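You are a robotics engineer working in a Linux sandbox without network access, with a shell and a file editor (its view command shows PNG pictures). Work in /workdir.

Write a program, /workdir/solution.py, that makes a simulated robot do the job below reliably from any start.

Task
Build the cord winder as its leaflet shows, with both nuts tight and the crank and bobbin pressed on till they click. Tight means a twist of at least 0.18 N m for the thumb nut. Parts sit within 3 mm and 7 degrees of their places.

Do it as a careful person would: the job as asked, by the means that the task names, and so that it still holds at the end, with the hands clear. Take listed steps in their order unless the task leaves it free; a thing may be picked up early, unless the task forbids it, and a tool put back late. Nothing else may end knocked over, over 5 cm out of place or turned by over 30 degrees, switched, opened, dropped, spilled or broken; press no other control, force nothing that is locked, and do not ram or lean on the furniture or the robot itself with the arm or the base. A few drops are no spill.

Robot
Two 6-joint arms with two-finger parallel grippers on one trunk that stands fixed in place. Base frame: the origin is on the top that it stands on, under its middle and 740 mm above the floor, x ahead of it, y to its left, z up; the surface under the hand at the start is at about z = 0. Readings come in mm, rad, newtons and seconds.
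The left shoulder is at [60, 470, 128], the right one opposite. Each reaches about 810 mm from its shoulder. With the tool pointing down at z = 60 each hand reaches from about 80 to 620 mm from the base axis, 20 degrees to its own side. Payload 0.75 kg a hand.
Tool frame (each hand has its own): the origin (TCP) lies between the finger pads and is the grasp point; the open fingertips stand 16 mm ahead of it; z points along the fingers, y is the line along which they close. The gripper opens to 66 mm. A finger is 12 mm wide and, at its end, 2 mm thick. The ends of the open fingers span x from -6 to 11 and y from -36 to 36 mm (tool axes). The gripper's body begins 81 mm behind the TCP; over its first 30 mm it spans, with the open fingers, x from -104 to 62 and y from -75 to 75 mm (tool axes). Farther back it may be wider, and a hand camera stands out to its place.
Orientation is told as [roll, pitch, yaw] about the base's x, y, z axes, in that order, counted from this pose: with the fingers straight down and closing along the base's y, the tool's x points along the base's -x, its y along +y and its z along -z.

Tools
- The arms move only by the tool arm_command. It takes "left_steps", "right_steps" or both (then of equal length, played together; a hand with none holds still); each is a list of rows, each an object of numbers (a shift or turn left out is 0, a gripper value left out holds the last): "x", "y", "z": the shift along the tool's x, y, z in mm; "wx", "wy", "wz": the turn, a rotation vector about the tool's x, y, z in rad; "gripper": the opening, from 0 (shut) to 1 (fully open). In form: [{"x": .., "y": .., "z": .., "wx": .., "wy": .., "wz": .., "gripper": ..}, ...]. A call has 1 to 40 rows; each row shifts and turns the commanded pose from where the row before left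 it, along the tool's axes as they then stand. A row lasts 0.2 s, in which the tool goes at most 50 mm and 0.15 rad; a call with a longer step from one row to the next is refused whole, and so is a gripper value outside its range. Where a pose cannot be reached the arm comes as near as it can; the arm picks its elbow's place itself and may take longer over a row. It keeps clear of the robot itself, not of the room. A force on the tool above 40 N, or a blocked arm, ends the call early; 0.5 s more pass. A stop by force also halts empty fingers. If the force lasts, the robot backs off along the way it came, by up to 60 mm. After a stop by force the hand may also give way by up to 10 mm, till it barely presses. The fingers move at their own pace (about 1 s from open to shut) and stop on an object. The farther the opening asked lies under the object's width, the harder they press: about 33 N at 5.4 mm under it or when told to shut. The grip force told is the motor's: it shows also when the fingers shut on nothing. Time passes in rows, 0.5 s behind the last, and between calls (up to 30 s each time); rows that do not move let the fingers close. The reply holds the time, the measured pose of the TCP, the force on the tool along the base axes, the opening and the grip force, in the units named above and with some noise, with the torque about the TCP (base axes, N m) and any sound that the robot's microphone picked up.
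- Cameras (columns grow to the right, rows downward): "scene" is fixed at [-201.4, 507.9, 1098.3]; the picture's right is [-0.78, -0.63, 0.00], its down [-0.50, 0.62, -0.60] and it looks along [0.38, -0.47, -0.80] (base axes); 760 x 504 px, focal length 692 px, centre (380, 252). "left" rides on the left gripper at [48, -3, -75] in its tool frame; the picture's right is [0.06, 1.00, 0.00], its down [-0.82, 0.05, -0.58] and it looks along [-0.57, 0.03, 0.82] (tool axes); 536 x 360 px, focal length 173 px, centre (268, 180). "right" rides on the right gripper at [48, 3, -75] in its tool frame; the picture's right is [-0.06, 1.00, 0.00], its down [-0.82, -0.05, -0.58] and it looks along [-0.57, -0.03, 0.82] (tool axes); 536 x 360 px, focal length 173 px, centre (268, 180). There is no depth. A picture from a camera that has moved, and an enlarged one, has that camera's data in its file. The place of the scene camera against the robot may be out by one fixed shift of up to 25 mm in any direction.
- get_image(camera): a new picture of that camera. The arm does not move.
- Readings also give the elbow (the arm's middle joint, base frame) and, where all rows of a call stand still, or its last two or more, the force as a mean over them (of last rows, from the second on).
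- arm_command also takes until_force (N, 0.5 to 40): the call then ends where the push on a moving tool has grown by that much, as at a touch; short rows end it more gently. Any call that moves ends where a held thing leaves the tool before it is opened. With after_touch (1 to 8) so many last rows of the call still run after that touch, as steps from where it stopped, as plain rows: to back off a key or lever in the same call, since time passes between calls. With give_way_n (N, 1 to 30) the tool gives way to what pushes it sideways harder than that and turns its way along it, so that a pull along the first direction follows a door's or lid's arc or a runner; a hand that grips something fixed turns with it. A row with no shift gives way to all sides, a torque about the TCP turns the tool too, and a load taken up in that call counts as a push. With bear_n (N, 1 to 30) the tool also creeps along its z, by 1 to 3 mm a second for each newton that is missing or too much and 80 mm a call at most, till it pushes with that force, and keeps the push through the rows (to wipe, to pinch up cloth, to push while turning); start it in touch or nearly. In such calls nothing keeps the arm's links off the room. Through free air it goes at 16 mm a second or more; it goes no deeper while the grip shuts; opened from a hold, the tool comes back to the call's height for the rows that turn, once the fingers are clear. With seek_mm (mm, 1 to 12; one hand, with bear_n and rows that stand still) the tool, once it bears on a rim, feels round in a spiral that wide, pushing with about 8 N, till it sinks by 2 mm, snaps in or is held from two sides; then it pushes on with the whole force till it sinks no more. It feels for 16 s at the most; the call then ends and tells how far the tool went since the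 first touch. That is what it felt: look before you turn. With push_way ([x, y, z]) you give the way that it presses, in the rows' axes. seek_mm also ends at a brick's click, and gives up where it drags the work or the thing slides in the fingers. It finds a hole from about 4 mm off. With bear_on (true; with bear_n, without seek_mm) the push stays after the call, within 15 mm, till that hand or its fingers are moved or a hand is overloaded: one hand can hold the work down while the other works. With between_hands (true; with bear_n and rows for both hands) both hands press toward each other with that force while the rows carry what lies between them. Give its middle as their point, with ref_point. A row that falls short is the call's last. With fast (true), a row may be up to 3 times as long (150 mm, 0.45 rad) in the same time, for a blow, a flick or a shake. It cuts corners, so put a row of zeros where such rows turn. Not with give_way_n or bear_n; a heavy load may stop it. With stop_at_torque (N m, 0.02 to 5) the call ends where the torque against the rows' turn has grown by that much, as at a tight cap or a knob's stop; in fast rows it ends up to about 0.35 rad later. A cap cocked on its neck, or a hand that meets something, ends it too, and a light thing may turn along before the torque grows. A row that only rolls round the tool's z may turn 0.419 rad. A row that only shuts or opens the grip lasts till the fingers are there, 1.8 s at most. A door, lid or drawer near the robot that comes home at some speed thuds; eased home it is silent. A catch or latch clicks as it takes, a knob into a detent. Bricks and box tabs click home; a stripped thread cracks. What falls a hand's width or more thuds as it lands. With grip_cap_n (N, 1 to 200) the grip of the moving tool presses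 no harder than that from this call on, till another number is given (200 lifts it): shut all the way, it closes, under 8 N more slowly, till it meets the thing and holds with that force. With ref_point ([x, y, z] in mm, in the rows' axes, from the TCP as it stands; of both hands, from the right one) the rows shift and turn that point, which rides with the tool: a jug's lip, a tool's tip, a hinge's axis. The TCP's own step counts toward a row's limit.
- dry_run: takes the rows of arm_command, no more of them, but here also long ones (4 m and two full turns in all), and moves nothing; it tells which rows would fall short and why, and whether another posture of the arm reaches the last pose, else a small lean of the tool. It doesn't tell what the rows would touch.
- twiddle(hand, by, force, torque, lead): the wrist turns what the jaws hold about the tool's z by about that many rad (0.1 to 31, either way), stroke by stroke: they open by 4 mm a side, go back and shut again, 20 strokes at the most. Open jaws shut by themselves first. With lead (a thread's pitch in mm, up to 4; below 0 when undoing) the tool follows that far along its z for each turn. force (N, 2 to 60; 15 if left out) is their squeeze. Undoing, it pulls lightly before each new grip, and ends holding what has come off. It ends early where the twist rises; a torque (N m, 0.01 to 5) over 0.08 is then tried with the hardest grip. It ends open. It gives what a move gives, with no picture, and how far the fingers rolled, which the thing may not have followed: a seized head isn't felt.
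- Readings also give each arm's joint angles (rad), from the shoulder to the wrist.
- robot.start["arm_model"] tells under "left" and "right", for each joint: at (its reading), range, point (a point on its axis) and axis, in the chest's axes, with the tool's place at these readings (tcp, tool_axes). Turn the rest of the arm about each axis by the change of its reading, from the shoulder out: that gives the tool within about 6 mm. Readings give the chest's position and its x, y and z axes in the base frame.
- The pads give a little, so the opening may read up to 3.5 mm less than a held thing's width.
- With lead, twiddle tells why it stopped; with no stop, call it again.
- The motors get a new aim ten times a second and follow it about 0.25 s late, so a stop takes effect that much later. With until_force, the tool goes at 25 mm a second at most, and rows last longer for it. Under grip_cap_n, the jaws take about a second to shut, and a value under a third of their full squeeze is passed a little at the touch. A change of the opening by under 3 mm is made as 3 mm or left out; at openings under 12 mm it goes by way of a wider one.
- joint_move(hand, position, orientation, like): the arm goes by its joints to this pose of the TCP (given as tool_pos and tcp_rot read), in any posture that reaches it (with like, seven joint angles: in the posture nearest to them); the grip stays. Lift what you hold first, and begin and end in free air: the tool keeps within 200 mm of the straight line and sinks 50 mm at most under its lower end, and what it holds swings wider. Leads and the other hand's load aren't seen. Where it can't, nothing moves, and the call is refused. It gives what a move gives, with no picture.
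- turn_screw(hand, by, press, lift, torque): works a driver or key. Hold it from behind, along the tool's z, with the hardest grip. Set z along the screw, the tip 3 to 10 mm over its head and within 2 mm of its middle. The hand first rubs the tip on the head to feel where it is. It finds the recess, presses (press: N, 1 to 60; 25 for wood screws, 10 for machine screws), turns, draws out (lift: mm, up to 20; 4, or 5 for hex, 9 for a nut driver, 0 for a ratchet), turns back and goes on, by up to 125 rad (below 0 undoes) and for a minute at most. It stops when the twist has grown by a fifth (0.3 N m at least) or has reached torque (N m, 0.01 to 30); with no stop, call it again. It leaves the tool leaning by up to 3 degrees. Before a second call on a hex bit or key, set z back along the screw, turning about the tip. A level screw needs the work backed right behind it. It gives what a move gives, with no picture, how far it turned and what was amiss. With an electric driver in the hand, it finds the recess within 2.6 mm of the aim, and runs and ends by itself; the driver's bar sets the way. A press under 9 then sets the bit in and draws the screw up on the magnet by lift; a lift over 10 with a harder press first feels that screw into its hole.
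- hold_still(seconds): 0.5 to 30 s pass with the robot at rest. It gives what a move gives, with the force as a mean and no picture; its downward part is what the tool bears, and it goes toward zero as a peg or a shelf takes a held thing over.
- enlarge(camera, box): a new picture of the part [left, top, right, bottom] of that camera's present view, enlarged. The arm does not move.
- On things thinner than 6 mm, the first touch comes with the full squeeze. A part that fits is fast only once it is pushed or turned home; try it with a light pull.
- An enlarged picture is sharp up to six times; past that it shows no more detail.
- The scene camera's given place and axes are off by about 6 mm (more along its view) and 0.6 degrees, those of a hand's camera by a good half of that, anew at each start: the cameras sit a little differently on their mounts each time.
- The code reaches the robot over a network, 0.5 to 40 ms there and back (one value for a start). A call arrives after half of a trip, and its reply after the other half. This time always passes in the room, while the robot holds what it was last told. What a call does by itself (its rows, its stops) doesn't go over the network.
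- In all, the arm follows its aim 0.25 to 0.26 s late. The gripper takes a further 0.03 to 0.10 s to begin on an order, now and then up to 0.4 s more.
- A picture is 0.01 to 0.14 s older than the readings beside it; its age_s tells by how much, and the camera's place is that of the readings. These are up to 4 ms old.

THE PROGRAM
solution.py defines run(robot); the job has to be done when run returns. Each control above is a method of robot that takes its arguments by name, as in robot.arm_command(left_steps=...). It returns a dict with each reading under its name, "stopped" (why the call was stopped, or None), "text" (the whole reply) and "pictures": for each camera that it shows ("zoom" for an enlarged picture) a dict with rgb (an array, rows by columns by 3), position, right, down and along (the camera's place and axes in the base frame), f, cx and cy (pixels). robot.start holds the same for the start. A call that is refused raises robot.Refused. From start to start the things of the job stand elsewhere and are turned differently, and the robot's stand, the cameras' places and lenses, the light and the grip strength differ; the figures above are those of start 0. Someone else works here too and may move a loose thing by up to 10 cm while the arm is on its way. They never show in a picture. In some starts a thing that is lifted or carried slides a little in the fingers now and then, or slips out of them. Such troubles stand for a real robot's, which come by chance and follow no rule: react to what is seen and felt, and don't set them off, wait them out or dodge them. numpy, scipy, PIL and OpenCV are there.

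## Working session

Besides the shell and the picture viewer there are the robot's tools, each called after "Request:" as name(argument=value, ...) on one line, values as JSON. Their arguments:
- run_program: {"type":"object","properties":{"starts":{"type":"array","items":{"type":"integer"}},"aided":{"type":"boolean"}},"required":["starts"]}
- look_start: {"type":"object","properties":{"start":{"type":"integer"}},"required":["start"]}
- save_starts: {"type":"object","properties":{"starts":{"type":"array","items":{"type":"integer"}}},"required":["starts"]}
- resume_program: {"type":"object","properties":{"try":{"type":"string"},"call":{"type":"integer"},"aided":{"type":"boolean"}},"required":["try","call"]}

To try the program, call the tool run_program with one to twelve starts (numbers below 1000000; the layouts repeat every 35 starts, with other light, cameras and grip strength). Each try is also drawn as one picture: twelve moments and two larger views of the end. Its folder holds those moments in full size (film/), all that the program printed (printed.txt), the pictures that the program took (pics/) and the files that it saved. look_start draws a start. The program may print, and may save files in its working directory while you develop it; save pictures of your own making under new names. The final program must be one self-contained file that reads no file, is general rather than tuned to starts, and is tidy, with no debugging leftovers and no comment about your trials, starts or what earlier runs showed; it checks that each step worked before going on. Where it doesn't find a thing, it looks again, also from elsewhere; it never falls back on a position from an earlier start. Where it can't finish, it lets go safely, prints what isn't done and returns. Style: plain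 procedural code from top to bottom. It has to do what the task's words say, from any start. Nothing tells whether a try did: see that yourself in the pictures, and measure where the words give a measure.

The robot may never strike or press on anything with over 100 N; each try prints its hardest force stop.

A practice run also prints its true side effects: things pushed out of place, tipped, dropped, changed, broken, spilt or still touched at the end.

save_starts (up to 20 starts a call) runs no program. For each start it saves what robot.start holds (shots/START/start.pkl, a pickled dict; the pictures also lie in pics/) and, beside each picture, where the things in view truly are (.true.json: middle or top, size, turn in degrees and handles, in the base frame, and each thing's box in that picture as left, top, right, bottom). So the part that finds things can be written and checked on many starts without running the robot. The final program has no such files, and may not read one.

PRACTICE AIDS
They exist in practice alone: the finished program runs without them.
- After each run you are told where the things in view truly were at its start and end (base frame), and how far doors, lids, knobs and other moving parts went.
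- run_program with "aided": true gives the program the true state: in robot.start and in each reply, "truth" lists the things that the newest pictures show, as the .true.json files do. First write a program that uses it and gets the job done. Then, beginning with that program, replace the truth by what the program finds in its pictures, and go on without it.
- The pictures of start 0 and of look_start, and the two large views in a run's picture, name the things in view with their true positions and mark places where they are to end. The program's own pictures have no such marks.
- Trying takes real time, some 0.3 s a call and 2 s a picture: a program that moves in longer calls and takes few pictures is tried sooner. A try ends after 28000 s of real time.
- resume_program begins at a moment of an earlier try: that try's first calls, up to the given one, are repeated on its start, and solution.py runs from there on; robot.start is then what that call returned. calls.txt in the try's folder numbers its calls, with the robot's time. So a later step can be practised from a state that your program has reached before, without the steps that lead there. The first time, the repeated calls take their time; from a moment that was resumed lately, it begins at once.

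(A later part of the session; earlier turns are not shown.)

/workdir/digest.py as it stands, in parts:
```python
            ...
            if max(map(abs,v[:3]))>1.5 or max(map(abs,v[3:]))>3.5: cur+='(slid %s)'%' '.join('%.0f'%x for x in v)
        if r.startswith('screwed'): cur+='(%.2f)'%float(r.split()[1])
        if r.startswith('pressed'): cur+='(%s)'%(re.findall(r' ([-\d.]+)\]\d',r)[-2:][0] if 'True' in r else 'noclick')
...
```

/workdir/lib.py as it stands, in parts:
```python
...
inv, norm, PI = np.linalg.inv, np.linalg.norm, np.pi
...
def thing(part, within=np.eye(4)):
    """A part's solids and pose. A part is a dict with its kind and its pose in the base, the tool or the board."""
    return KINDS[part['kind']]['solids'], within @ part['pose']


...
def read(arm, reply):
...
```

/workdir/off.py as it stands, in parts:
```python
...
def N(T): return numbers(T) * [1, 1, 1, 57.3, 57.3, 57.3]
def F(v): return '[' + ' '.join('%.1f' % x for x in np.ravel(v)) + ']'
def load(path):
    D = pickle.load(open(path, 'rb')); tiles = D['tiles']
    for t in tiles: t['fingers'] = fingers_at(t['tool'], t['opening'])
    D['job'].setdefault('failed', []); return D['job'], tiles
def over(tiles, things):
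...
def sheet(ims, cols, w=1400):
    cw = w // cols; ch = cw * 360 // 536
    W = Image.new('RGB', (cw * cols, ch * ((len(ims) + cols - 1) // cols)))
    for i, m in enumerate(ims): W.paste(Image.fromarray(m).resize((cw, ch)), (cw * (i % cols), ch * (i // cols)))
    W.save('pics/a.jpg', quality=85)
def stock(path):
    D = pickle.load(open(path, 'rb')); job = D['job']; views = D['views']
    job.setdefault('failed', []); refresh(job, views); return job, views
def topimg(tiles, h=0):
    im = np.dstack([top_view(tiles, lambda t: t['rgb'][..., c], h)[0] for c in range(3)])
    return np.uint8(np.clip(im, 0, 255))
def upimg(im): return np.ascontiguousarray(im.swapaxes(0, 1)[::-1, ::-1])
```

View /workdir/runs/042_start36/film.png

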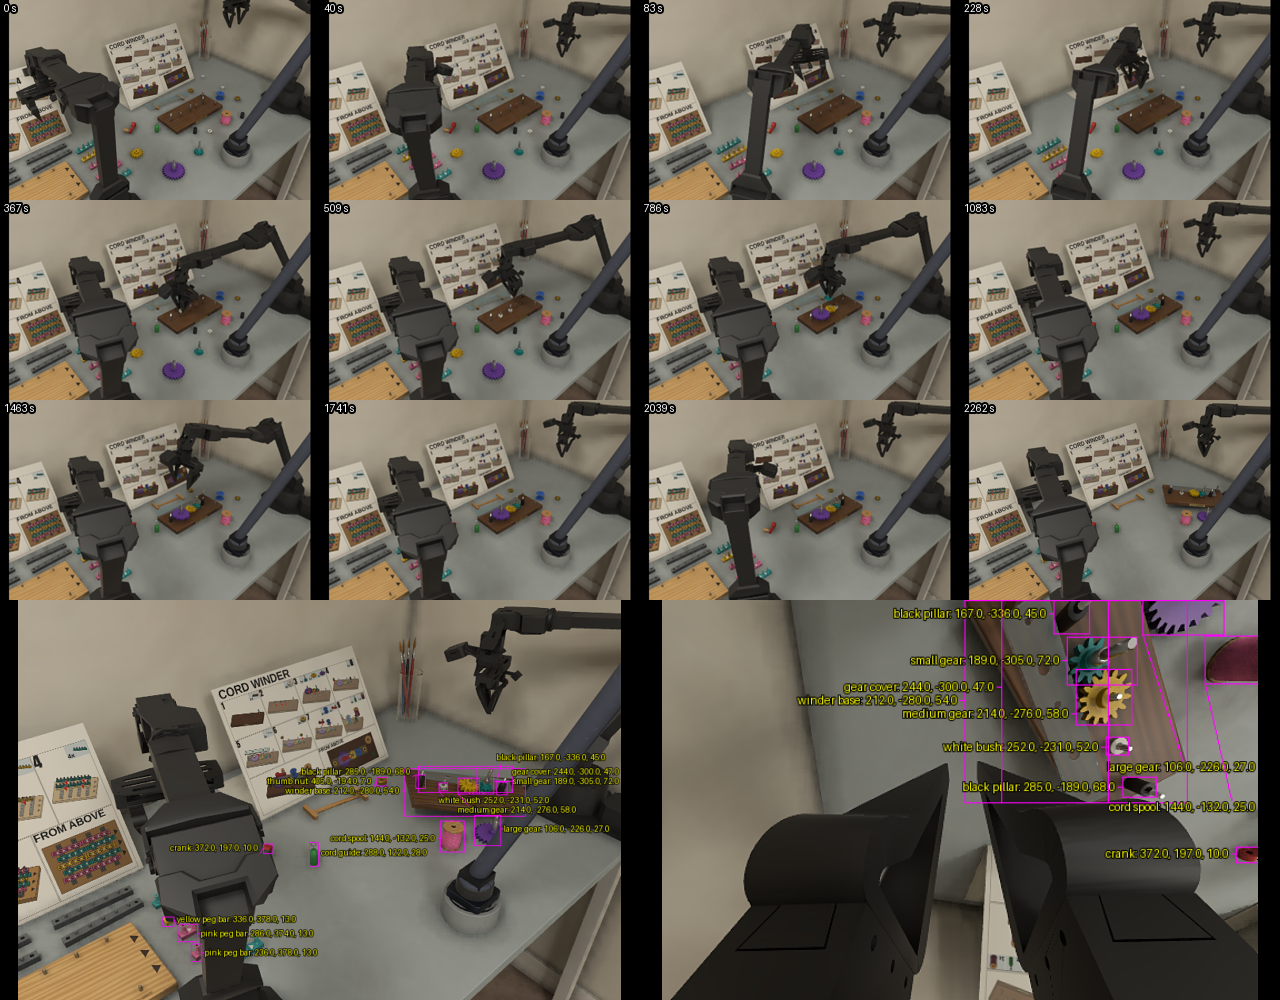

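```bash
cd /workdir && sed -i "s/if r.startswith('screwed'): cur+='(%.2f)'%float(r.split()\[1\])/if r.startswith('screwed'): cur+='(ok)'/" digest.py && ls runs/042_start35; sed -n '/choose cover/,$p' runs/042_start36/log.txt | cut -c1-210 | grep -v checkpoint | head -70; python3 digest.py 042 37 42 53 | cut -c1-700
```

```text
pics
printed.txt
solution.py
549/985 choose cover [415.0 -47.0 14.3] score 1.63 right lean 11 direct 0s
554/992  find ('[-0.2 1.0 0.4]', 'sup 0.76 score 1.66')
561/1004   poise miss 0.89 calls 1
563/1006   dip left -3.7 calls 2 force [-8.7 -9.1 0.3] off [-0.8 -1.5 
564/1008   shut to 38.9 force 33.7
570/1014   load sup 0.72 d [-0.1 0.1 0.2 0.0 0.0 -0.1] held [2.9 -0.1 9.0] open 38.9
571/1017    >> arm_command stopped in row 9 (right hand): the held thing left the tool; the commanded pose is now the measured one | left [274.3, 400.7, 198.3] [-0.012, 0.03, -0.308] open 29.6 right [280.2, -45
571/1017 !! drive the right arm was stopped in row 9 (right hand): the held thing left the tool; the commanded pose is now the measured one
585/1037   seek [281.3 -59.4 -90.2]
591/1043   base True 0.62/0.61 0.24/0.12 0.20/0.13 0.62/0.61 0.62/0.61 0.34/0.39 0.35/0.17 0.31/0.09 0.46/0.37 0.48/0.26 0.47/0.33 0.48/0.31 0.62/0.61 0.62/0.61 0.62/0.61 0.47/0.29 0.48/0.39 0.48/0.19 0.49/0.27
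595/1046  on_pin None sup 0.21 d [0.1 0.3 -0.1 -0.1 0.5 -0.8]
644/1101 stock 50s bobbin[279.3 -258.1]1.66 nut[216.7 -311.1]1.65 crank[377.5 195.4]1.65* spool[147.6 -132.2]1.61 nut[410.6 -196.4]1.59* guide[292.7 120.8]1.52
694/1195 stock 51s bobbin[279.2 -258.0]1.69 crank[376.0 195.4]1.66* spool[148.0 -132.0]1.64 nut[216.4 -311.8]1.63 nut[409.7 -196.8]1.61* guide[291.9 122.0]1.54
744/1286 stock 39s spool[148.0 -132.3]1.72 bobbin[279.2 -258.1]1.69 cover[336.0 -41.4]1.67 nut[409.0 -195.1]1.66 nut[217.0 -311.7]1.56 crank[378.9 194.5]1.53* guide[292.8 121.6]1.52
744/1286 !! choose no cover is found where a hand can get at it
759/1339   seek [281.4 -59.6 -90.3]
765/1346   base True 0.61/0.64 0.24/0.14 0.21/0.13 0.61/0.64 0.61/0.64 0.33/0.33 0.34/0.24 0.30/0.06 0.44/0.29 0.46/0.26 0.48/0.32 0.47/0.30 0.61/0.64 0.61/0.64 0.61/0.64 0.48/0.29 0.45/0.39 0.48/0.13 0.47/0.27
769/1349  on_pin None sup 0.22 d [0.1 0.3 -0.5 -1.2 0.1 -0.7]
812/1398 stock 50s spool[147.8 -132.2]1.69 crank[376.1 196.2]1.62* bobbin[279.2 -258.2]1.60 nut[409.2 -195.3]1.59 nut[216.4 -311.7]1.54 guide[291.8 121.4]1.52
862/1489 stock 46s bobbin[279.3 -258.1]1.66 nut[216.6 -310.9]1.64 crank[377.3 195.7]1.64* spool[147.4 -132.1]1.61 nut[410.1 -196.3]1.58* guide[292.2 121.7]1.51
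912/1586 stock 52s bobbin[279.3 -258.0]1.68 crank[376.2 195.4]1.64* spool[147.9 -132.9]1.61 nut[216.7 -311.8]1.61 nut[409.3 -196.9]1.56 guide[292.3 121.8]1.52
912/1586 !! choose no cover is found where a hand can get at it
927/1640   seek [281.2 -59.7 -90.2]
933/1646   base True 0.62/0.60 0.25/0.10 0.20/0.17 0.62/0.60 0.62/0.61 0.35/0.34 0.35/0.21 0.30/0.09 0.45/0.29 0.48/0.25 0.47/0.30 0.47/0.30 0.62/0.61 0.62/0.61 0.62/0.61 0.47/0.35 0.48/0.28 0.49/0.08 0.48/0.28
937/1649  on_pin None sup 0.24 d [-0.1 -0.5 -5.2 2.3 0.2 -0.1]
986/1705 stock 43s spool[148.1 -132.5]1.72 bobbin[279.1 -258.2]1.69 crank[377.7 196.4]1.67* cover[336.1 -41.7]1.66 nut[409.0 -195.1]1.63 nut[216.8 -311.7]1.58 guide[292.8 121.5]1.53
986/1705 choose cover [336.1 -41.7 22.7] score 1.66 right lean -0 direct 0s
992/1748  find ('[-0.0 0.2 0.5]', 'sup 0.80 score 1.70')
1005/1791   poise miss 1.47 calls 7
1006/1792   dip left 14.4 calls 1 force [-4.3 -6.4 36.4] off [-3.9 -0.1
1007/1793    >> arm_command stopped in row 1 (right hand): the force on the tool passed its limit at 40 N (the readings are from after the stop); the commanded pose is now the measured one | right [331.8, -35.6
1007/1793 !! drive the right arm was stopped in row 1 (right hand): the force on the tool passed its limit at 40 N (the readings are from after the stop); the commanded pose is now the measured one
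1022/1810   seek [281.1 -59.7 -90.2]
1028/1817   base True 0.63/0.62 0.24/0.12 0.22/0.14 0.62/0.63 0.63/0.62 0.33/0.35 0.32/0.19 0.29/0.09 0.46/0.35 0.49/0.30 0.49/0.33 0.48/0.29 0.63/0.63 0.63/0.63 0.63/0.62 0.49/0.31 0.49/0.30 0.49/0.15 0.50/0.2
1032/1820  on_pin None sup 0.21 d [0.1 0.0 -1.8 1.5 0.5 -0.8]
1075/1869 stock 54s spool[148.0 -132.3]1.69 crank[376.4 196.1]1.63* nut[409.3 -195.0]1.58 guide[292.0 121.5]1.54 nut[216.6 -311.3]1.54 bobbin[279.2 -258.0]1.46
1125/1959 stock 50s bobbin[279.3 -258.0]1.66 crank[377.5 195.3]1.65* nut[216.9 -311.0]1.65 nut[410.8 -195.8]1.63* spool[147.6 -132.0]1.60 guide[292.8 122.0]1.52
1175/2052 stock 40s bobbin[279.4 -257.6]1.69 cover[335.7 -41.3]1.68 crank[376.2 195.5]1.65* nut[216.6 -311.4]1.64 spool[148.2 -131.8]1.63 nut[409.3 -196.1]1.59 guide[292.0 122.2]1.51
1175/2052 !! choose no cover is found where a hand can get at it
1190/2106   seek [281.2 -60.0 -90.3]
1196/2113   base True 0.62/0.60 0.25/0.11 0.21/0.16 0.62/0.61 0.62/0.61 0.35/0.37 0.34/0.17 0.29/0.08 0.46/0.30 0.49/0.26 0.48/0.29 0.48/0.26 0.62/0.62 0.62/0.61 0.62/0.61 0.49/0.34 0.48/0.28 0.47/0.10 0.47/0.2
1200/2116  on_pin None sup 0.21 d [-0.1 0.1 -4.4 1.2 0.1 -0.2]
1249/2172 stock 40s spool[148.0 -132.2]1.72 cover[336.1 -41.4]1.66 crank[377.4 196.6]1.66* nut[409.1 -195.2]1.64 bobbin[279.2 -258.2]1.62 guide[292.5 121.8]1.54 nut[217.0 -312.0]1.54
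1249/2172 choose cover [336.1 -41.4 22.9] score 1.66 right lean 11 direct 0s
1255/2216  find ('[-0.4 0.3 0.1]', 'sup 0.81 score 1.71')
1265/2238   poise miss 1.51 calls 4
1266/2239   dip left 12.7 calls 1 force [-4.6 -10.0 23.1] off [4.1 2.1
1267/2241   shut to 0.0 force 24.8
1267/2241 !! grip the fingers have missed the cover
== runs/042_start37
cal [0.3 0.3 0.1 0.3 0.4 0.3 0.5 0.3 0.5 0.1 0.3 0.1] mounts 0.87 0.86
 b:R b:R(slid 1 0 2 0 -1 -0) b:R29(pin0.00) largea:L>(slid 0 -0 -2 -0 -0 0)R(slid 0 -0 2 0 -0 0) medgea:L20x2 smagea:L11 firpil:R secpil:R20(slid -2 1 -0 1 4 -0) cov:R [586/994 drive the right arm was stopped in row 8 (right hand): the held thing left the tool; ] R20 firthu:R(ok) secthu:R20>R(slid 0 0 -7 0 -1 0)(ok) bob:R(17.6) cra:R26>R(25.3) corgui:L corspo:R11 |  x0 1407/2194
== runs/042_start42
cal [0.4 0.3 0.4 0.9 0.3 0.3 0.5 0.4 0.4 0.4 0.3 0.4] mounts 0.86 0.86
 b:R b:R b:R largea:L medgea:L11x2 smagea:L20 firpil:L11 secpil:R cov:R firthu:R>L(ok) secthu:R(ok) bob:R(19.3) cra:L26>L34>L(23.6) corgui:L>R corspo:R29(pin0.00) |  x0 1352/2134
== runs/042_start53
cal [0.4 0.4 0.7 1.6 0.6 0.6 0.5 0.3 1.4 0.4 0.4 0.3] mounts 0.84 0.85
 b:R b:R b:R largea:R medgea:L17>?R20 smagea:L>R firpil:R11 secpil:R20 cov:R11 firthu:R?R43>?R?R43>?R(ok)x2 secthu:R50> [876/1414 sight_load the nut does not sit in the fingers as it should] (slid 2 -1 -3 -1 -1 -0)R17>R34>R(ok) bob:R(21.8) cra:L34>R(24.6) corgui:L>R corspo:R |  x0 1495/2441
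```

```bash
cd /workdir && tail -12 runs/042_start36/log.txt | cut -c1-330; tail -14 runs/042_start36/calls.txt | cut -c1-160; ls runs/042_start36/film runs/042_start36/pics | tail -22 | tr '\n' ' '; cat > t43.py <<'E'
from off import *
ims=[]
for f in '042_start36/err_1007_0','042_start36/err_1007_1','042_start36/err_1267_1':
    job,t=load('runs/%s.pkl'%f)
    ims+=over(t[1:2],[thing(p) for p in job['loose'] if p['kind']=='cover'])
    print(F(N(inv(job['board'])@t[0]['tool'])), t[0]['opening'], [F(N(inv(job['board'])@p['pose'])) for p in job['loose'] if p['kind']=='cover'])
job,views=stock('runs/042_start36/stock_644.pkl')
ims.append(cv2.resize(upimg(topimg([t for v in views for t in v],20))[80:200,70:250],(536,360)))
sheet(ims,2,1200)
E
python3 t43.py
```

```text
1175/2052 !! choose no cover is found where a hand can get at it
1175/2052 checkpoint 1175
1190/2106   seek [281.2 -60.0 -90.3]
1196/2113   base True 0.62/0.60 0.25/0.11 0.21/0.16 0.62/0.61 0.62/0.61 0.35/0.37 0.34/0.17 0.29/0.08 0.46/0.30 0.49/0.26 0.48/0.29 0.48/0.26 0.62/0.62 0.62/0.61 0.62/0.61 0.49/0.34 0.48/0.28 0.47/0.10 0.47/0.23 d [4.0 1.1 -0.4]
1200/2116  on_pin None sup 0.21 d [-0.1 0.1 -4.4 1.2 0.1 -0.2]
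1249/2172 stock 40s spool[148.0 -132.2]1.72 cover[336.1 -41.4]1.66 crank[377.4 196.6]1.66* nut[409.1 -195.2]1.64 bobbin[279.2 -258.2]1.62 guide[292.5 121.8]1.54 nut[217.0 -312.0]1.54
1249/2172 choose cover [336.1 -41.4 22.9] score 1.66 right lean 11 direct 0s
1255/2216  find ('[-0.4 0.3 0.1]', 'sup 0.81 score 1.71')
1265/2238   poise miss 1.51 calls 4
1266/2239   dip left 12.7 calls 1 force [-4.6 -10.0 23.1] off [4.1 2.1
1267/2241   shut to 0.0 force 24.8
1267/2241 !! grip the fingers have missed the cover
1264 2235.1 s arm_command
1265 2238.0 s arm_command
1266 2239.1 s arm_command
1267 2240.8 s arm_command
1268 2242.0 s hold_still
1269 2243.1 s arm_command
1270 2244.0 s arm_command
1271 2245.9 s arm_command
1272 2247.1 s hold_still
1273 2248.2 s arm_command
1274 2250.1 s arm_command
1275 2252.1 s arm_command
1276 2254.6 s arm_command
1277 2261.8 s arm_command
984_zoom.json 984_zoom.png 986_zoom.json 986_zoom.png 987_zoom.json 987_zoom.png 988_zoom.json 988_zoom.png 991_zoom.json 991_zoom.png 992_zoom.json 992_zoom.png 993_zoom.json 993_zoom.png 994_zoom.json 994_zoom.png 997_zoom.json 997_zoom.png 998_zoom.json 998_zoom.png 999_zoom.json 999_zoom.png [-23.9 55.4 108.8 178.6 -21.3 -0.0] 66.0 ['[-23.3 53.6 20.0 0.2 -0.2 -13.6]']
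[-28.8 55.0 49.4 -178.4 21.2 1.6] 55.1 ['[-23.3 53.6 20.0 0.2 -0.2 -13.6]']
[-20.9 53.2 48.0 -20.5 -166.6 -2.5] 54.9 ['[-23.5 53.2 20.0 0.0 -0.2 -13.6]']
```

View /workdir/pics/a.jpg

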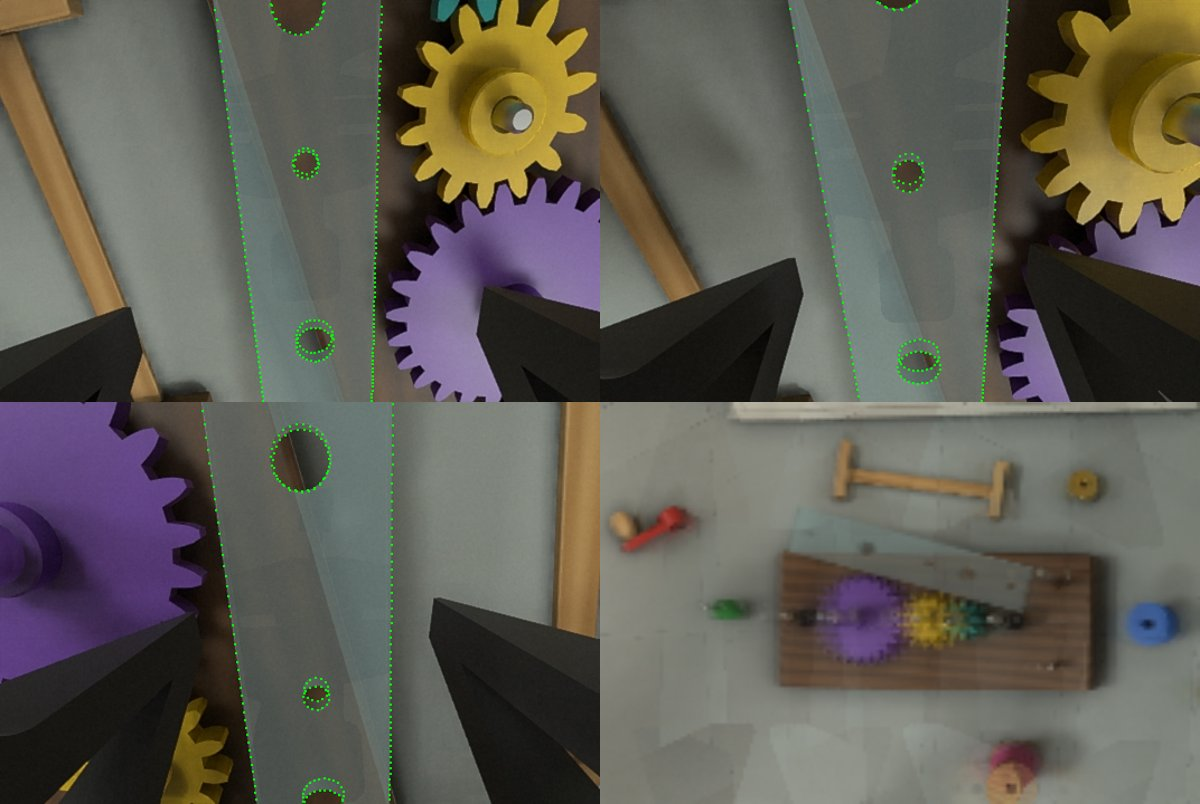

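```bash
cd /workdir && python3 - <<'E'
import glob,re
n=0
for f in sorted(glob.glob('runs/0[234]*/log.txt')):
    L=open(f).read().split('\n'); n+=sum('entered' in l for l in L)
    for i,l in enumerate(L):
        if '>>' in l and 'left the tool' in l or 'slipped from' in l:
            prev=[x for x in L[max(0,i-40):i]]
            ch=[x for x in prev if 'choose' in x]; sh=[x for x in prev if 'shut to' in x]
            if not ch or 'shut' in L[i-1] and '24.' in L[i-1] and 'regrip' in ' '.join(L[i-4:i+3]): continue
            if any('entered' in x for x in L[L.index(ch[-1]):i]): continue
            hand='left' if 'left hand' in l else 'right'
            pos=re.findall(hand+r' (\[[^\]]*\])',l)
            print(f.split('/')[1], re.sub(r' score.*','',ch[-1].split(' ',1)[1])[7:], 'shut',sh[-1].split()[0] if sh else '', 'drop',l.split()[0], re.findall(r'row \d+',l)[:1], pos, '|', L[i-1].split()[1])
print(n)
E
```

```text
030_start5 cover [457.7 -29.6 14.0] shut 570/802 drop 572/806 ['row 9'] [] | shut
030_start5 cover [453.1 -28.2 15.3] shut 662/924 drop 669/932 ['row 9'] [] | load
031_start5 cover [457.7 -29.6 14.0] shut 572/806 drop 574/810 ['row 9'] ['[452.3, -29.0, 111.4]'] | shut
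033_start0 cord spool [195.4 -341.6 24.6] shut 1229/1656 drop 1231/1661 ['row 8'] ['[200.3, -338.5, 155.8]'] | shut
035_start10 cover [455.4 -91.5 14.6] shut 565/803 drop 566/805 ['row 6'] ['[452.9, -89.9, 45.2]'] | shut
035_start11 crank [327.5 73.5 7.4] shut 1176/1542 drop 1178/1545 ['row 5'] ['[294.2, 81.0, 78.8]'] | shut
035_start15 first thumb nut [326.5 -446.0 6.0] shut 695/984 drop 697/988 ['row 8'] ['[317.8, -447.9, 115.1]'] | shut
042_start36 cover [415.0 -47.0 14.3] shut 564/1008 drop 571/1017 ['row 9'] ['[280.2, -45.5, 121.0]'] | load
042_start37 cover [412.4 -79.4 14.2] shut 584/989 drop 586/994 ['row 8'] ['[410.3, -79.3, 111.3]'] | shut
423
```

```bash
cd /workdir && python3 - <<'E'
import glob,re
for f in sorted(glob.glob('runs/0[34]*/log.txt')):
    L=open(f).read().split('\n')
    for i,l in enumerate(L):
        if 'choose cover' in l:
            S=L[i:i+16]
            g=lambda k:next((x for x in S if k in x),'')
            if not g('shut to') or g('DROP'): continue
            j=S.index(g('shut to'))
            drop=next((x for x in S[j:j+3] if 'left the tool' in x),'')
            print(f.split('/')[1][:11].ljust(11), re.search(r'(left|right) lean \S+',l).group(0)[-8:], g('dip left').split('dip ')[1].replace('calls','c')[:60], g('shut to').split('to ')[1], re.findall(r'held \[.*?\]',S[j+1]), 'DROP %s'%re.findall(r'open (\S+)',drop)[-1:] if drop else '')
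E
```

```text
030_start0   lean -0 left -1.4 c 2 force [-6.4 -4.7 0.9] off [0.0 -0.9  39.2 force 32.7 [] 
030_start0   lean -0 left -1.4 c 2 force [-6.4 -4.7 0.9] off [0.0 -0.9  39.2 force 32.7 [] 
030_start1   lean 11 left -0.5 c 1 force [-6.0 -6.0 0.4] off [-0.0 -0.6  39.0 force 33.0 ['held [1.4 0.1 12.1]'] 
030_start3   lean -0 left -0.5 c 1 force [-3.8 -2.5 1.1] off [-1.0 1.1 39.1 force 31.0 ['held [3.0 -0.1 10.6]'] 
030_start4   lean -0 left -1.9 c 2 force [-8.3 -7.2 0.4] off [-0.0 1.4 39.2 force 31.9 ['held [2.1 0.0 9.7]'] 
030_start5   lean 20 left 0.3 c 3 force [0.2 -1.5 3.0] off [-0.2 0.7 38.9 force 31.5 [] DROP []
030_start5   lean 20 left -2.0 c 2 force [-11.4 -10.1 -0.3] off [-0.6 1.2 38.9 force 32.0 ['held [3.1 -0.0 11.2]'] DROP []
031_start5   lean 20 left -2.2 c 2 force [1.2 1.7 2.3] off [-0.6 1.9 38.9 force 31.8 [] DROP ['0.0']
032_start5   lean 20 left -0.6 c 1 force [-6.1 -6.5 0.7] off [-0.1 0.0 38.9 force 31.8 [] 
033_start0   lean -0 left -0.0 c 2 force [-4.4 -4.5 2.8] off [0.4 0.2  38.8 force 32.8 ['held [2.5 -0.3 10.4]'] 
033_start1   lean 11 left -1.1 c 1 force [-7.1 -7.0 -0.2] off [0.3 -0.2 39.0 force 33.6 ['held [1.4 -0.0 11.5]'] 
033_start5   lean 20 left 0.4 c 3 force [-0.6 -0.9 2.7] off [0.0 0.9  38.9 force 32.1 ['held [1.8 0.0 10.4]'] 
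033_start6   lean 11 left -3.1 c 2 force [-7.5 -8.0 1.0] off [0.5 1.7  38.9 force 33.1 ['held [1.5 -0.2 9.2]'] 
033_start7   lean -0 left 0.6 c 2 force [0.5 -0.4 3.1] off [-1.0 0.5 38.9 force 33.4 ['held [2.8 -0.0 11.5]'] 
033_start8   lean -0 left -0.0 c 1 force [-4.9 -5.7 1.0] off [0.2 0.3  39.0 force 32.7 ['held [1.6 0.0 11.6]'] 
034_start10  lean -0 left -2.0 c 1 force [-8.9 -7.8 -0.7] off [0.8 0.1  39.0 force 27.8 ['held [0.8 -0.2 9.4]'] 
034_start11  lean -0 left -1.2 c 2 force [-4.9 -4.3 1.9] off [0.6 0.4  38.9 force 32.7 ['held [1.7 -0.1 10.7]'] 
034_start13  lean -0 left -2.0 c 1 force [-10.0 -8.8 0.2] off [-0.1 -1.4 39.0 force 32.9 ['held [2.0 -0.1 9.7]'] 
034_start8   lean -0 left 0.2 c 2 force [0.7 -0.3 2.5] off [-0.4 -0.4 39.0 force 33.1 ['held [2.1 0.0 11.8]'] 
034_start9   lean 11 left 0.5 c 2 force [0.5 0.5 2.1] off [-0.2 -0.2  39.1 force 33.0 ['held [1.1 -0.1 11.5]'] 
035_start10  lean -0 left -0.1 c 1 force [-2.4 -3.4 1.5] off [-0.1 0.5 39.0 force 28.2 [] DROP ['0.0']
035_start10  lean -0 left -1.6 c 3 force [-3.8 -4.7 0.6] off [-0.3 -0.3 39.0 force 28.0 ['held [1.9 -0.1 9.6]'] 
035_start11  lean -0 left -1.0 c 2 force [-1.4 -1.2 2.7] off [-0.6 0.0 38.9 force 33.1 ['held [1.9 -0.2 9.5]'] 
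035_start12  lean 11 left -0.4 c 1 force [-7.2 -7.2 1.7] off [0.1 -0.4 39.0 force 29.6 ['held [1.4 -0.1 12.2]'] 
035_start14  lean -0 left 0.6 c 3 force [-0.9 0.0 2.6] off [-0.0 0.0 39.0 force 32.6 ['held [2.3 -0.1 10.5]'] 
035_start15  lean -0 left -0.8 c 1 force [-6.0 -5.4 1.8] off [0.4 -0.5  39.1 force 32.8 ['held [1.8 0.1 10.5]'] 
035_start16  lean 11 left 0.2 c 1 force [-6.4 -6.6 0.6] off [0.1 0.0 39.0 force 33.6 ['held [1.3 -0.3 12.9]'] 
036_start17  lean -0 left -1.2 c 1 force [-7.0 -8.2 0.2] off [0.9 1.1  39.0 force 32.5 ['held [1.1 -0.2 10.9]'] 
036_start19  lean -0 left -1.2 c 2 force [-6.4 -7.2 -0.1] off [-0.1 -1.3 38.9 force 32.7 ['held [1.8 -0.1 10.6]'] 
036_start2   lean -0 left -2.6 c 2 force [-4.5 -5.9 0.6] off [1.0 0.1  39.1 force 30.6 ['held [1.2 -0.1 9.1]'] 
036_start4   lean -0 left -1.7 c 2 force [-8.9 -9.6 -0.1] off [1.1 0.9  39.2 force 31.8 ['held [1.0 -0.1 10.3]'] 
042_start36  lean 11 left -3.7 c 2 force [-8.7 -9.1 0.3] off [-0.8 -1.5  38.9 force 33.7 ['held [2.9 -0.1 9.0]'] DROP ['0.0']
042_start36  lean 11 left 12.7 c 1 force [-4.6 -10.0 23.1] off [4.1 2.1 0.0 force 24.8 [] 
042_start37  lean -0 left -1.4 c 2 force [-3.2 -3.4 1.9] off [-0.7 -0.6 39.0 force 33.0 [] DROP ['0.0']
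042_start37  lean 20 left -0.5 c 1 force [-3.5 -3.5 1.5] off [0.9 -1.2 39.0 force 32.7 ['held [0.2 -0.2 12.4]'] 
042_start42  lean -0 left -2.3 c 2 force [-5.8 -5.5 0.5] off [0.1 0.7  39.1 force 33.4 ['held [1.7 -0.1 9.6]'] 
042_start53  lean 11 left 0.1 c 1 force [-6.3 -4.6 1.6] off [0.7 -0.9 38.9 force 33.2 ['held [0.5 -0.0 12.7]'] 
```

```bash
cd /workdir && ls && wc -l src/*.py && cat build.sh && cat src/10_geometry.py src/20_models.py
```

```text
__pycache__
boardp.pkl
boardp2.pkl
boardposes.pkl
build.sh
cal_11.pkl
cal_14.pkl
cal_15.pkl
cal_6.pkl
calposes.pkl
col.py
dev_geo.py
dev_hooks.py
dev_ref.py
dev_which.py
digest.py
dl.sh
drops.py
dv.py
e1.py
ed.py
exp.py
explib.py
full.py
lib.py
o1.txt
o2.txt
off.py
p1.py
p2.py
p3.py
p4.py
p5.py
p6.py
pics
res.sh
res_4_left.pkl
res_4_right.pkl
res_9_left.pkl
res_9_right.pkl
runs
scen.py
sheet.sh
shots
sim.py
solution.py
src
src_v1
start0
t1.py
t10.py
t11.py
t12.py
t13.py
t14.py
t15.py
t16.py
t17.py
t18.py
t19.py
t2.py
t20.py
t21.py
t22.py
t23.py
t24.py
t25.py
t26.py
t27.py
t28.py
t29.py
t3.py
t30.py
t31.py
t32.py
t33.py
t34.py
t35.py
t36.py
t37.py
t38.py
t39.py
t4.py
t40.py
t41.py
t42.py
t43.py
t5.py
t6.py
t7.py
t8.py
t9.py
util.py
  112 src/10_geometry.py
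  130 src/20_models.py
  286 src/30_arms.py
  283 src/40_pictures.py
  110 src/45_travel.py
  138 src/50_calibration.py
  215 src/55_finding.py
  179 src/60_planning.py
  161 src/70_handling.py
  248 src/80_building.py
  101 src/90_main.py
 1963 total
#!/bin/bash
# build.sh            -> final solution.py
# build.sh exp.py     -> solution.py with dev helpers and an experiment appended
cd /workdir
cat src/*.py > lib.py
if [ -n "$1" ]; then cat lib.py dev_which.py dev_hooks.py "$1" > solution.py; else cp lib.py solution.py; fi
python3 -m py_compile solution.py
"""Builds the cord winder of the leaflet with two arms and their hand cameras.

Everything is found by fitting outlines of simple solid models to pictures.
Lengths are in mm, angles in rad, and a pose is a 4 x 4 matrix.
"""
from contextlib import suppress

import cv2
import numpy as np
from scipy.optimize import least_squares
from scipy.spatial import ConvexHull, cKDTree
from scipy.spatial.transform import Rotation

inv, norm, PI = np.linalg.inv, np.linalg.norm, np.pi


# ---------------------------------------------------------------- geometry

def turn(vector):
    return cv2.Rodrigues(np.array(vector, float))[0]


def placed(rotation, position):
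    result = np.eye(4)
    result[:3, :3], result[:3, 3] = rotation, position
    return result


def pose(x=0.0, y=0.0, z=0.0, rx=0.0, ry=0.0, rz=0.0):
    """A shift and a rotation vector as a pose."""
    return placed(turn([rx, ry, rz]), (x, y, z))


def numbers(frame):
    """The shift and the rotation vector of a pose."""
    return np.r_[frame[:3, 3], Rotation.from_matrix(frame[:3, :3]).as_rotvec()]


def moved(frame, points):
    return np.asarray(points, float) @ frame[:3, :3].T + frame[:3, 3]


def gap(a, b):
    """The shift and turn from pose a to pose b, along the base axes."""
    return numbers(placed(b[:3, :3] @ a[:3, :3].T, b[:3, 3] - a[:3, 3]))


def wrapped(angle, period=2 * PI):
    return (angle + period / 2) % period - period / 2


def heading(frame):
    return np.arctan2(frame[1, 0], frame[0, 0])


def tilt(frame):
    return np.arccos(np.clip(frame[2, 2], -1, 1))


def flat(frame):
    """Whether a pose is upright or upside down."""
    return abs(frame[2, 2]) > 0.995


def raised(frame, height):
    return pose(z=height) @ frame


def level(frame):
    """The pose under this one that lies flat on the table."""
    return pose(frame[0, 3], frame[1, 3], rz=heading(frame))


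def solid(points, paint):
    """The convex hull of some points, with its colour."""
    points = np.array(points, float)
    hull = ConvexHull(points)
    middle = points.mean(0)
    return dict(points=points, planes=np.unique(hull.equations.round(4), axis=0), paint=paint,
                middle=middle, size=norm(points - middle, axis=1).max())


def lathe(profile, paint, x=0.0, y=0.0, sides=40):
    """A round solid from (radius, height) pairs."""
    angles = np.arange(sides) * 2 * PI / sides
    return solid([(x + r * np.cos(a), y + r * np.sin(a), z) for r, z in profile for a in angles], paint)


def drum(radius, low, high, paint, bevel=0.0, x=0.0, y=0.0):
    return lathe([(radius - bevel, low), (radius, low + bevel), (radius, high - bevel), (radius - bevel, high)],
                 paint, x, y)


def block(xs, ys, zs, paint, rounding=0.0):
    quarter = np.linspace(0, PI / 2, 4 if rounding else 1)
    corner = np.array([(np.cos(a) * np.cos(b), np.sin(a) * np.cos(b), np.sin(b)) for a in quarter for b in quarter])
    return solid(np.vstack([(xs[i], ys[j], zs[k]) + rounding * (corner - 1) * (2 * np.array([i, j, k]) - 1)
                            for i, j, k in np.ndindex(2, 2, 2)]), paint)


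def corners(solids):
    return np.vstack([piece['points'] for piece in solids])


def clearance(points, obstacles):
    """About how far each point lies outside all the (solids, pose) obstacles."""
    least = np.full(len(points), np.inf)
    for solids, frame in obstacles:
        local = moved(inv(frame), points)
        for piece in solids:
            least = np.minimum(least, (local @ piece['planes'][:, :3].T + piece['planes'][:, 3]).max(1))
    return least


# ---------------------------------------------------------------- models

DOWN = pose(ry=PI)
FINGER_TIP = 16.0


def finger(side):
    wedge = [(x, side * y, z) for xs, ys, z in (((-1.3, 8.7), (0, 1.57), FINGER_TIP), ((-19.2, 18.8), (4.65, 24.2), -35))
             for x in xs for y in ys]
    root = [(x, side * y, z) for x, z in ((-19.5, -35), (19, -35), (26, -41), (29, -50), (27, -57), (20, -81),
                                          (-25, -81), (-27, -55)) for y in (4.7, 26)]
    return [solid(wedge, 'finger'), solid(root, 'finger'), block((-25, 29), sorted((side * 20, side * 62)), (-81, -46), 'finger')]


FINGERS = {side: finger(side) for side in (1, -1)}

BOARD_TOP = 20.0
# Each pin: x, y, radius and the height of its tip, in the frame of the board.
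PINS = dict(stud_a=(-118, 0, 2.95, 63), stud_b=(72, 0, 2.95, 63), large=(-63, 0, 2.93, 43), medium=(-5.4, 0, 2.93, 55),
            small=(31.2, 0, 2.93, 43), spool=(110, 34, 4.03, 66), guide=(110, -38, 2.98, 40))
SHAFTS = dict(large_shaft=(-63, 0, 4, 81), small_shaft=(31.2, 0, 4, 83))
SLAB = [block((-139.8, 139.8), (-61.86, 61.86), (2.2, BOARD_TOP), 'wood', 2.7)]
PALM = [block((-104, 64), (-75, 75), (-150, -81), 'finger'), block((25, 72), (-25, 25), (-110, -62), 'finger'),
        block((-55, 55), (-50, 50), (-240, -150), 'finger')]


def pin(x, y, radius, tip):
    return lathe([(radius, BOARD_TOP), (radius, tip - 2.7), (radius - 0.75, tip)], 'steel', x, y, 20)


def rims(height, *radii, x=0.0, y=0.0):
    """Level circles that show as edges but hide nothing."""
    return [drum(radius, height - 0.02, height, 'glass', x=x, y=y) for radius in radii]


BOARD = SLAB + [pin(*measures) for measures in PINS.values()]
COVER_HOLES = [rim for x, radius in ((-95, 3.5), (-40, 6.5), (17.6, 3.5), (54.2, 6.5), (95, 3.5))
               for height in (0, 6) for rim in rims(height, radius, x=x)]


def gear(teeth, flank, paint):
    """A toothed wheel with its hub; flank holds (radius, half width) pairs of a tooth, from its root out."""
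    tooth = np.array([(r, side * w, z) for r, w in flank for side in (1, -1) for z in (0, 8)])
    return ([solid(moved(pose(rz=2 * PI * k / teeth), tooth), paint) for k in range(teeth)]
            + [drum(flank[0][0] + 1, 0, 8, paint), drum(9, 7, 17, paint, 0.5)])


def shaft(shoulder, tip):
    return [lathe([(6, 16), (6, shoulder - 0.5), (5.5, shoulder)], 'steel', sides=24),
            lathe([(4, shoulder - 1), (4, tip - 1.7), (3.1, tip)], 'steel', sides=24)]


EYE = [solid([((5 + np.cos(b)) * np.cos(a), np.sin(b), 49.1 + (5 + np.cos(b)) * np.sin(a))
              for a in np.linspace(k, k + 1, 3) * PI / 6 for b in np.arange(8) * PI / 4], 'steel') for k in range(12)]

# Each kind of part, standing on its own origin with its bore along z:
#   paints: the colours that it is found by;  period: the turn about z after which it looks the same, 0 if round;
#   width, hold, bite: where the fingers close on it, and how far their tips reach past that height;
#   rolls: the turns about x at which it can also lie;  lying: the width, and x and z of the point to take it by then;
#   teeter: a tilt from which it surely drops back on its foot.
KINDS = dict(
    bush=dict(solids=[drum(9.03, 0, 8, 'flank', 0.5), drum(8.52, 7.9, 8, 'white'), drum(3.97, 8, 8.02, 'hole')] + rims(0.02, 3.97),
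              paints=['white'], period=0, width=18, hold=4.8, bite=3.5, teeter=0.4, rolls=[90], lying=(18, 0, 4)),
    pillar=dict(solids=[drum(8, 0, 26, 'black', 0.45)] + rims(26, 4.03, 7.55) + rims(0.02, 4.03, 7.55),
                paints=['black'], period=0, width=16, hold=19, bite=7, teeter=0.17, rolls=[90], lying=(16, 0, 17)),
    large=dict(solids=gear(24, [(31.5, 2.87), (34.5, 2.34), (36.5, 1.85), (38.72, 0.78)], 'purple') + shaft(41.2, 53),
               paints=['purple'], period=2 * PI / 24, width=18, hold=13.5, bite=3.8, teeter=0.7, rolls=[128], lying=(12, 0, 28)),
    medium=dict(solids=gear(14, [(16.4, 2.13), (19.9, 2.21), (21.7, 1.79), (23.7, 0.8)], 'yellow') + rims(17, 3.97, 8.5) + rims(0.02, 3.97),
                paints=['yellow'], period=2 * PI / 14, width=18, hold=13.5, bite=3.8, teeter=0.8, rolls=[180, 90, 148], lying=(46, 0, 4)),
    small=dict(solids=gear(10, [(10.4, 2.02), (14.06, 2.12), (15.8, 1.62), (17.7, 0.8)], 'teal') + shaft(26, 55),
               paints=['teal'], period=2 * PI / 10, width=18, hold=13.5, bite=3.8, teeter=0.25, rolls=[106], lying=(8, 0, 37)),
    cover=dict(solids=[block((-109, 109), (-20, 20), (0, 6), 'glass')] + COVER_HOLES,
               paints=[], period=2 * PI, width=40, hold=3, bite=7, teeter=0, rolls=[], lying=None),
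    nut=dict(solids=[drum(12.85, 3.6, 13, 'brass', 0.6), drum(8, 0, 4.5, 'brass')] + rims(13, 4.03) + rims(0.02, 4.03, 7.6),
             paints=['brass'], period=0, width=26, hold=8.5, bite=4.5, teeter=0.3, rolls=[180, 90], lying=(26, 0, 8.5)),
    bobbin=dict(solids=[drum(19, 0, 3, 'blue', 0.5), drum(19, 27, 30, 'blue', 0.5), drum(9, 1, 29, 'blue')]
                + rims(30, 4.92, 18.5) + rims(0.02, 4.92, 18.5),
                paints=['blue'], period=0, width=38, hold=28.5, bite=8, teeter=0.35, rolls=[90], lying=(38, 0, 28.5)),
    crank=dict(solids=[drum(11, 0, 13.6, 'red', 0.5), block((5, 47), (-6.85, 6.85), (0, 8.2), 'red', 1.2),
                       lathe([(2.7, 7.3), (8.05, 19.1), (8.5, 30.4), (6.2, 35.8)], 'pale', 38.1)],
               paints=['red', 'pale'], period=2 * PI, width=22, hold=7, bite=5, teeter=0.3, rolls=[90, -90], lying=(16.5, 38.1, 25)),
    guide=dict(solids=[lathe([(8.4, 0), (9, 0.6), (9, 30.1), (4, 36)], 'green'), drum(1, 35, 44, 'steel')] + EYE,
               paints=['green'], period=PI, width=18, hold=22, bite=7, teeter=0.12, rolls=[90], lying=(18, 0, 22)),
    spool=dict(solids=[drum(21, 0, 3.9, 'pale', 0.4), drum(21, 46.1, 50, 'pale', 0.4), drum(19, 3.9, 46.1, 'pink')]
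               + rims(50, 5.15) + rims(0.02, 5.15),
               paints=['pale', 'pink'], period=0, width=42, hold=48, bite=9, teeter=0.3, rolls=[90], lying=(38, 0, 30)))
# These look the same from both ends.
REVERSIBLE = ('bush', 'pillar', 'bobbin', 'spool')


def build_step(name, kind, onto, height, yaw=None):
    """A part's seat in the frame of the board, its pin, and the heights between which its bores meet their pins."""
    step = dict(name=name, kind=kind, keyed=yaw is not None)
    if kind == 'cover':
        return dict(step, seat=pose(-23, 0, height), pin=None, entry=69.2, last=63, bores=[(-95, 0, 0), (95, 0, 0)])
    x, y, _, tip = measures = {**PINS, **SHAFTS}[onto]
    return dict(step, seat=pose(x, y, height, rz=yaw or 0), pin=measures, entry=tip, last=tip, bores=[(0, 0, 0)])


STEPS = [build_step(*row) for row in (
    ('bush for the large gear', 'bush', 'large', 20), ('bush for the medium gear', 'bush', 'medium', 20),
    ('bush for the small gear', 'bush', 'small', 20),
    ('large gear', 'large', 'large', 28), ('medium gear', 'medium', 'medium', 28), ('small gear', 'small', 'small', 28),
    ('first pillar', 'pillar', 'stud_a', 20), ('second pillar', 'pillar', 'stud_b', 20),
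    ('cover', 'cover', None, 46, 0),
    ('first thumb nut', 'nut', 'stud_a', 52), ('second thumb nut', 'nut', 'stud_b', 52),
    ('bobbin', 'bobbin', 'small_shaft', 55), ('crank', 'crank', 'large_shaft', 69.6, 0),
    ('cord guide', 'guide', 'guide', 20, PI / 2), ('cord spool', 'spool', 'spool', 20))]


def thing(part, within=np.eye(4)):
    """A part's solids and pose. A part is a dict with its kind and its pose in the base, the tool or the board."""
    return KINDS[part['kind']]['solids'], within @ part['pose']


def tallness(name):
    return corners(KINDS[name]['solids'])[:, 2].max()


def end_for_end(part):
    """The pose that a reversible part has if its other end counts as the top."""
    return part['pose'] @ pose(z=tallness(part['kind']), rx=PI)


def middle(part):
    """The middle of a part's box, in the base frame."""
    points = corners(KINDS[part['kind']]['solids'])
    return moved(part['pose'], (points.min(0) + points.max(0)) / 2)
```

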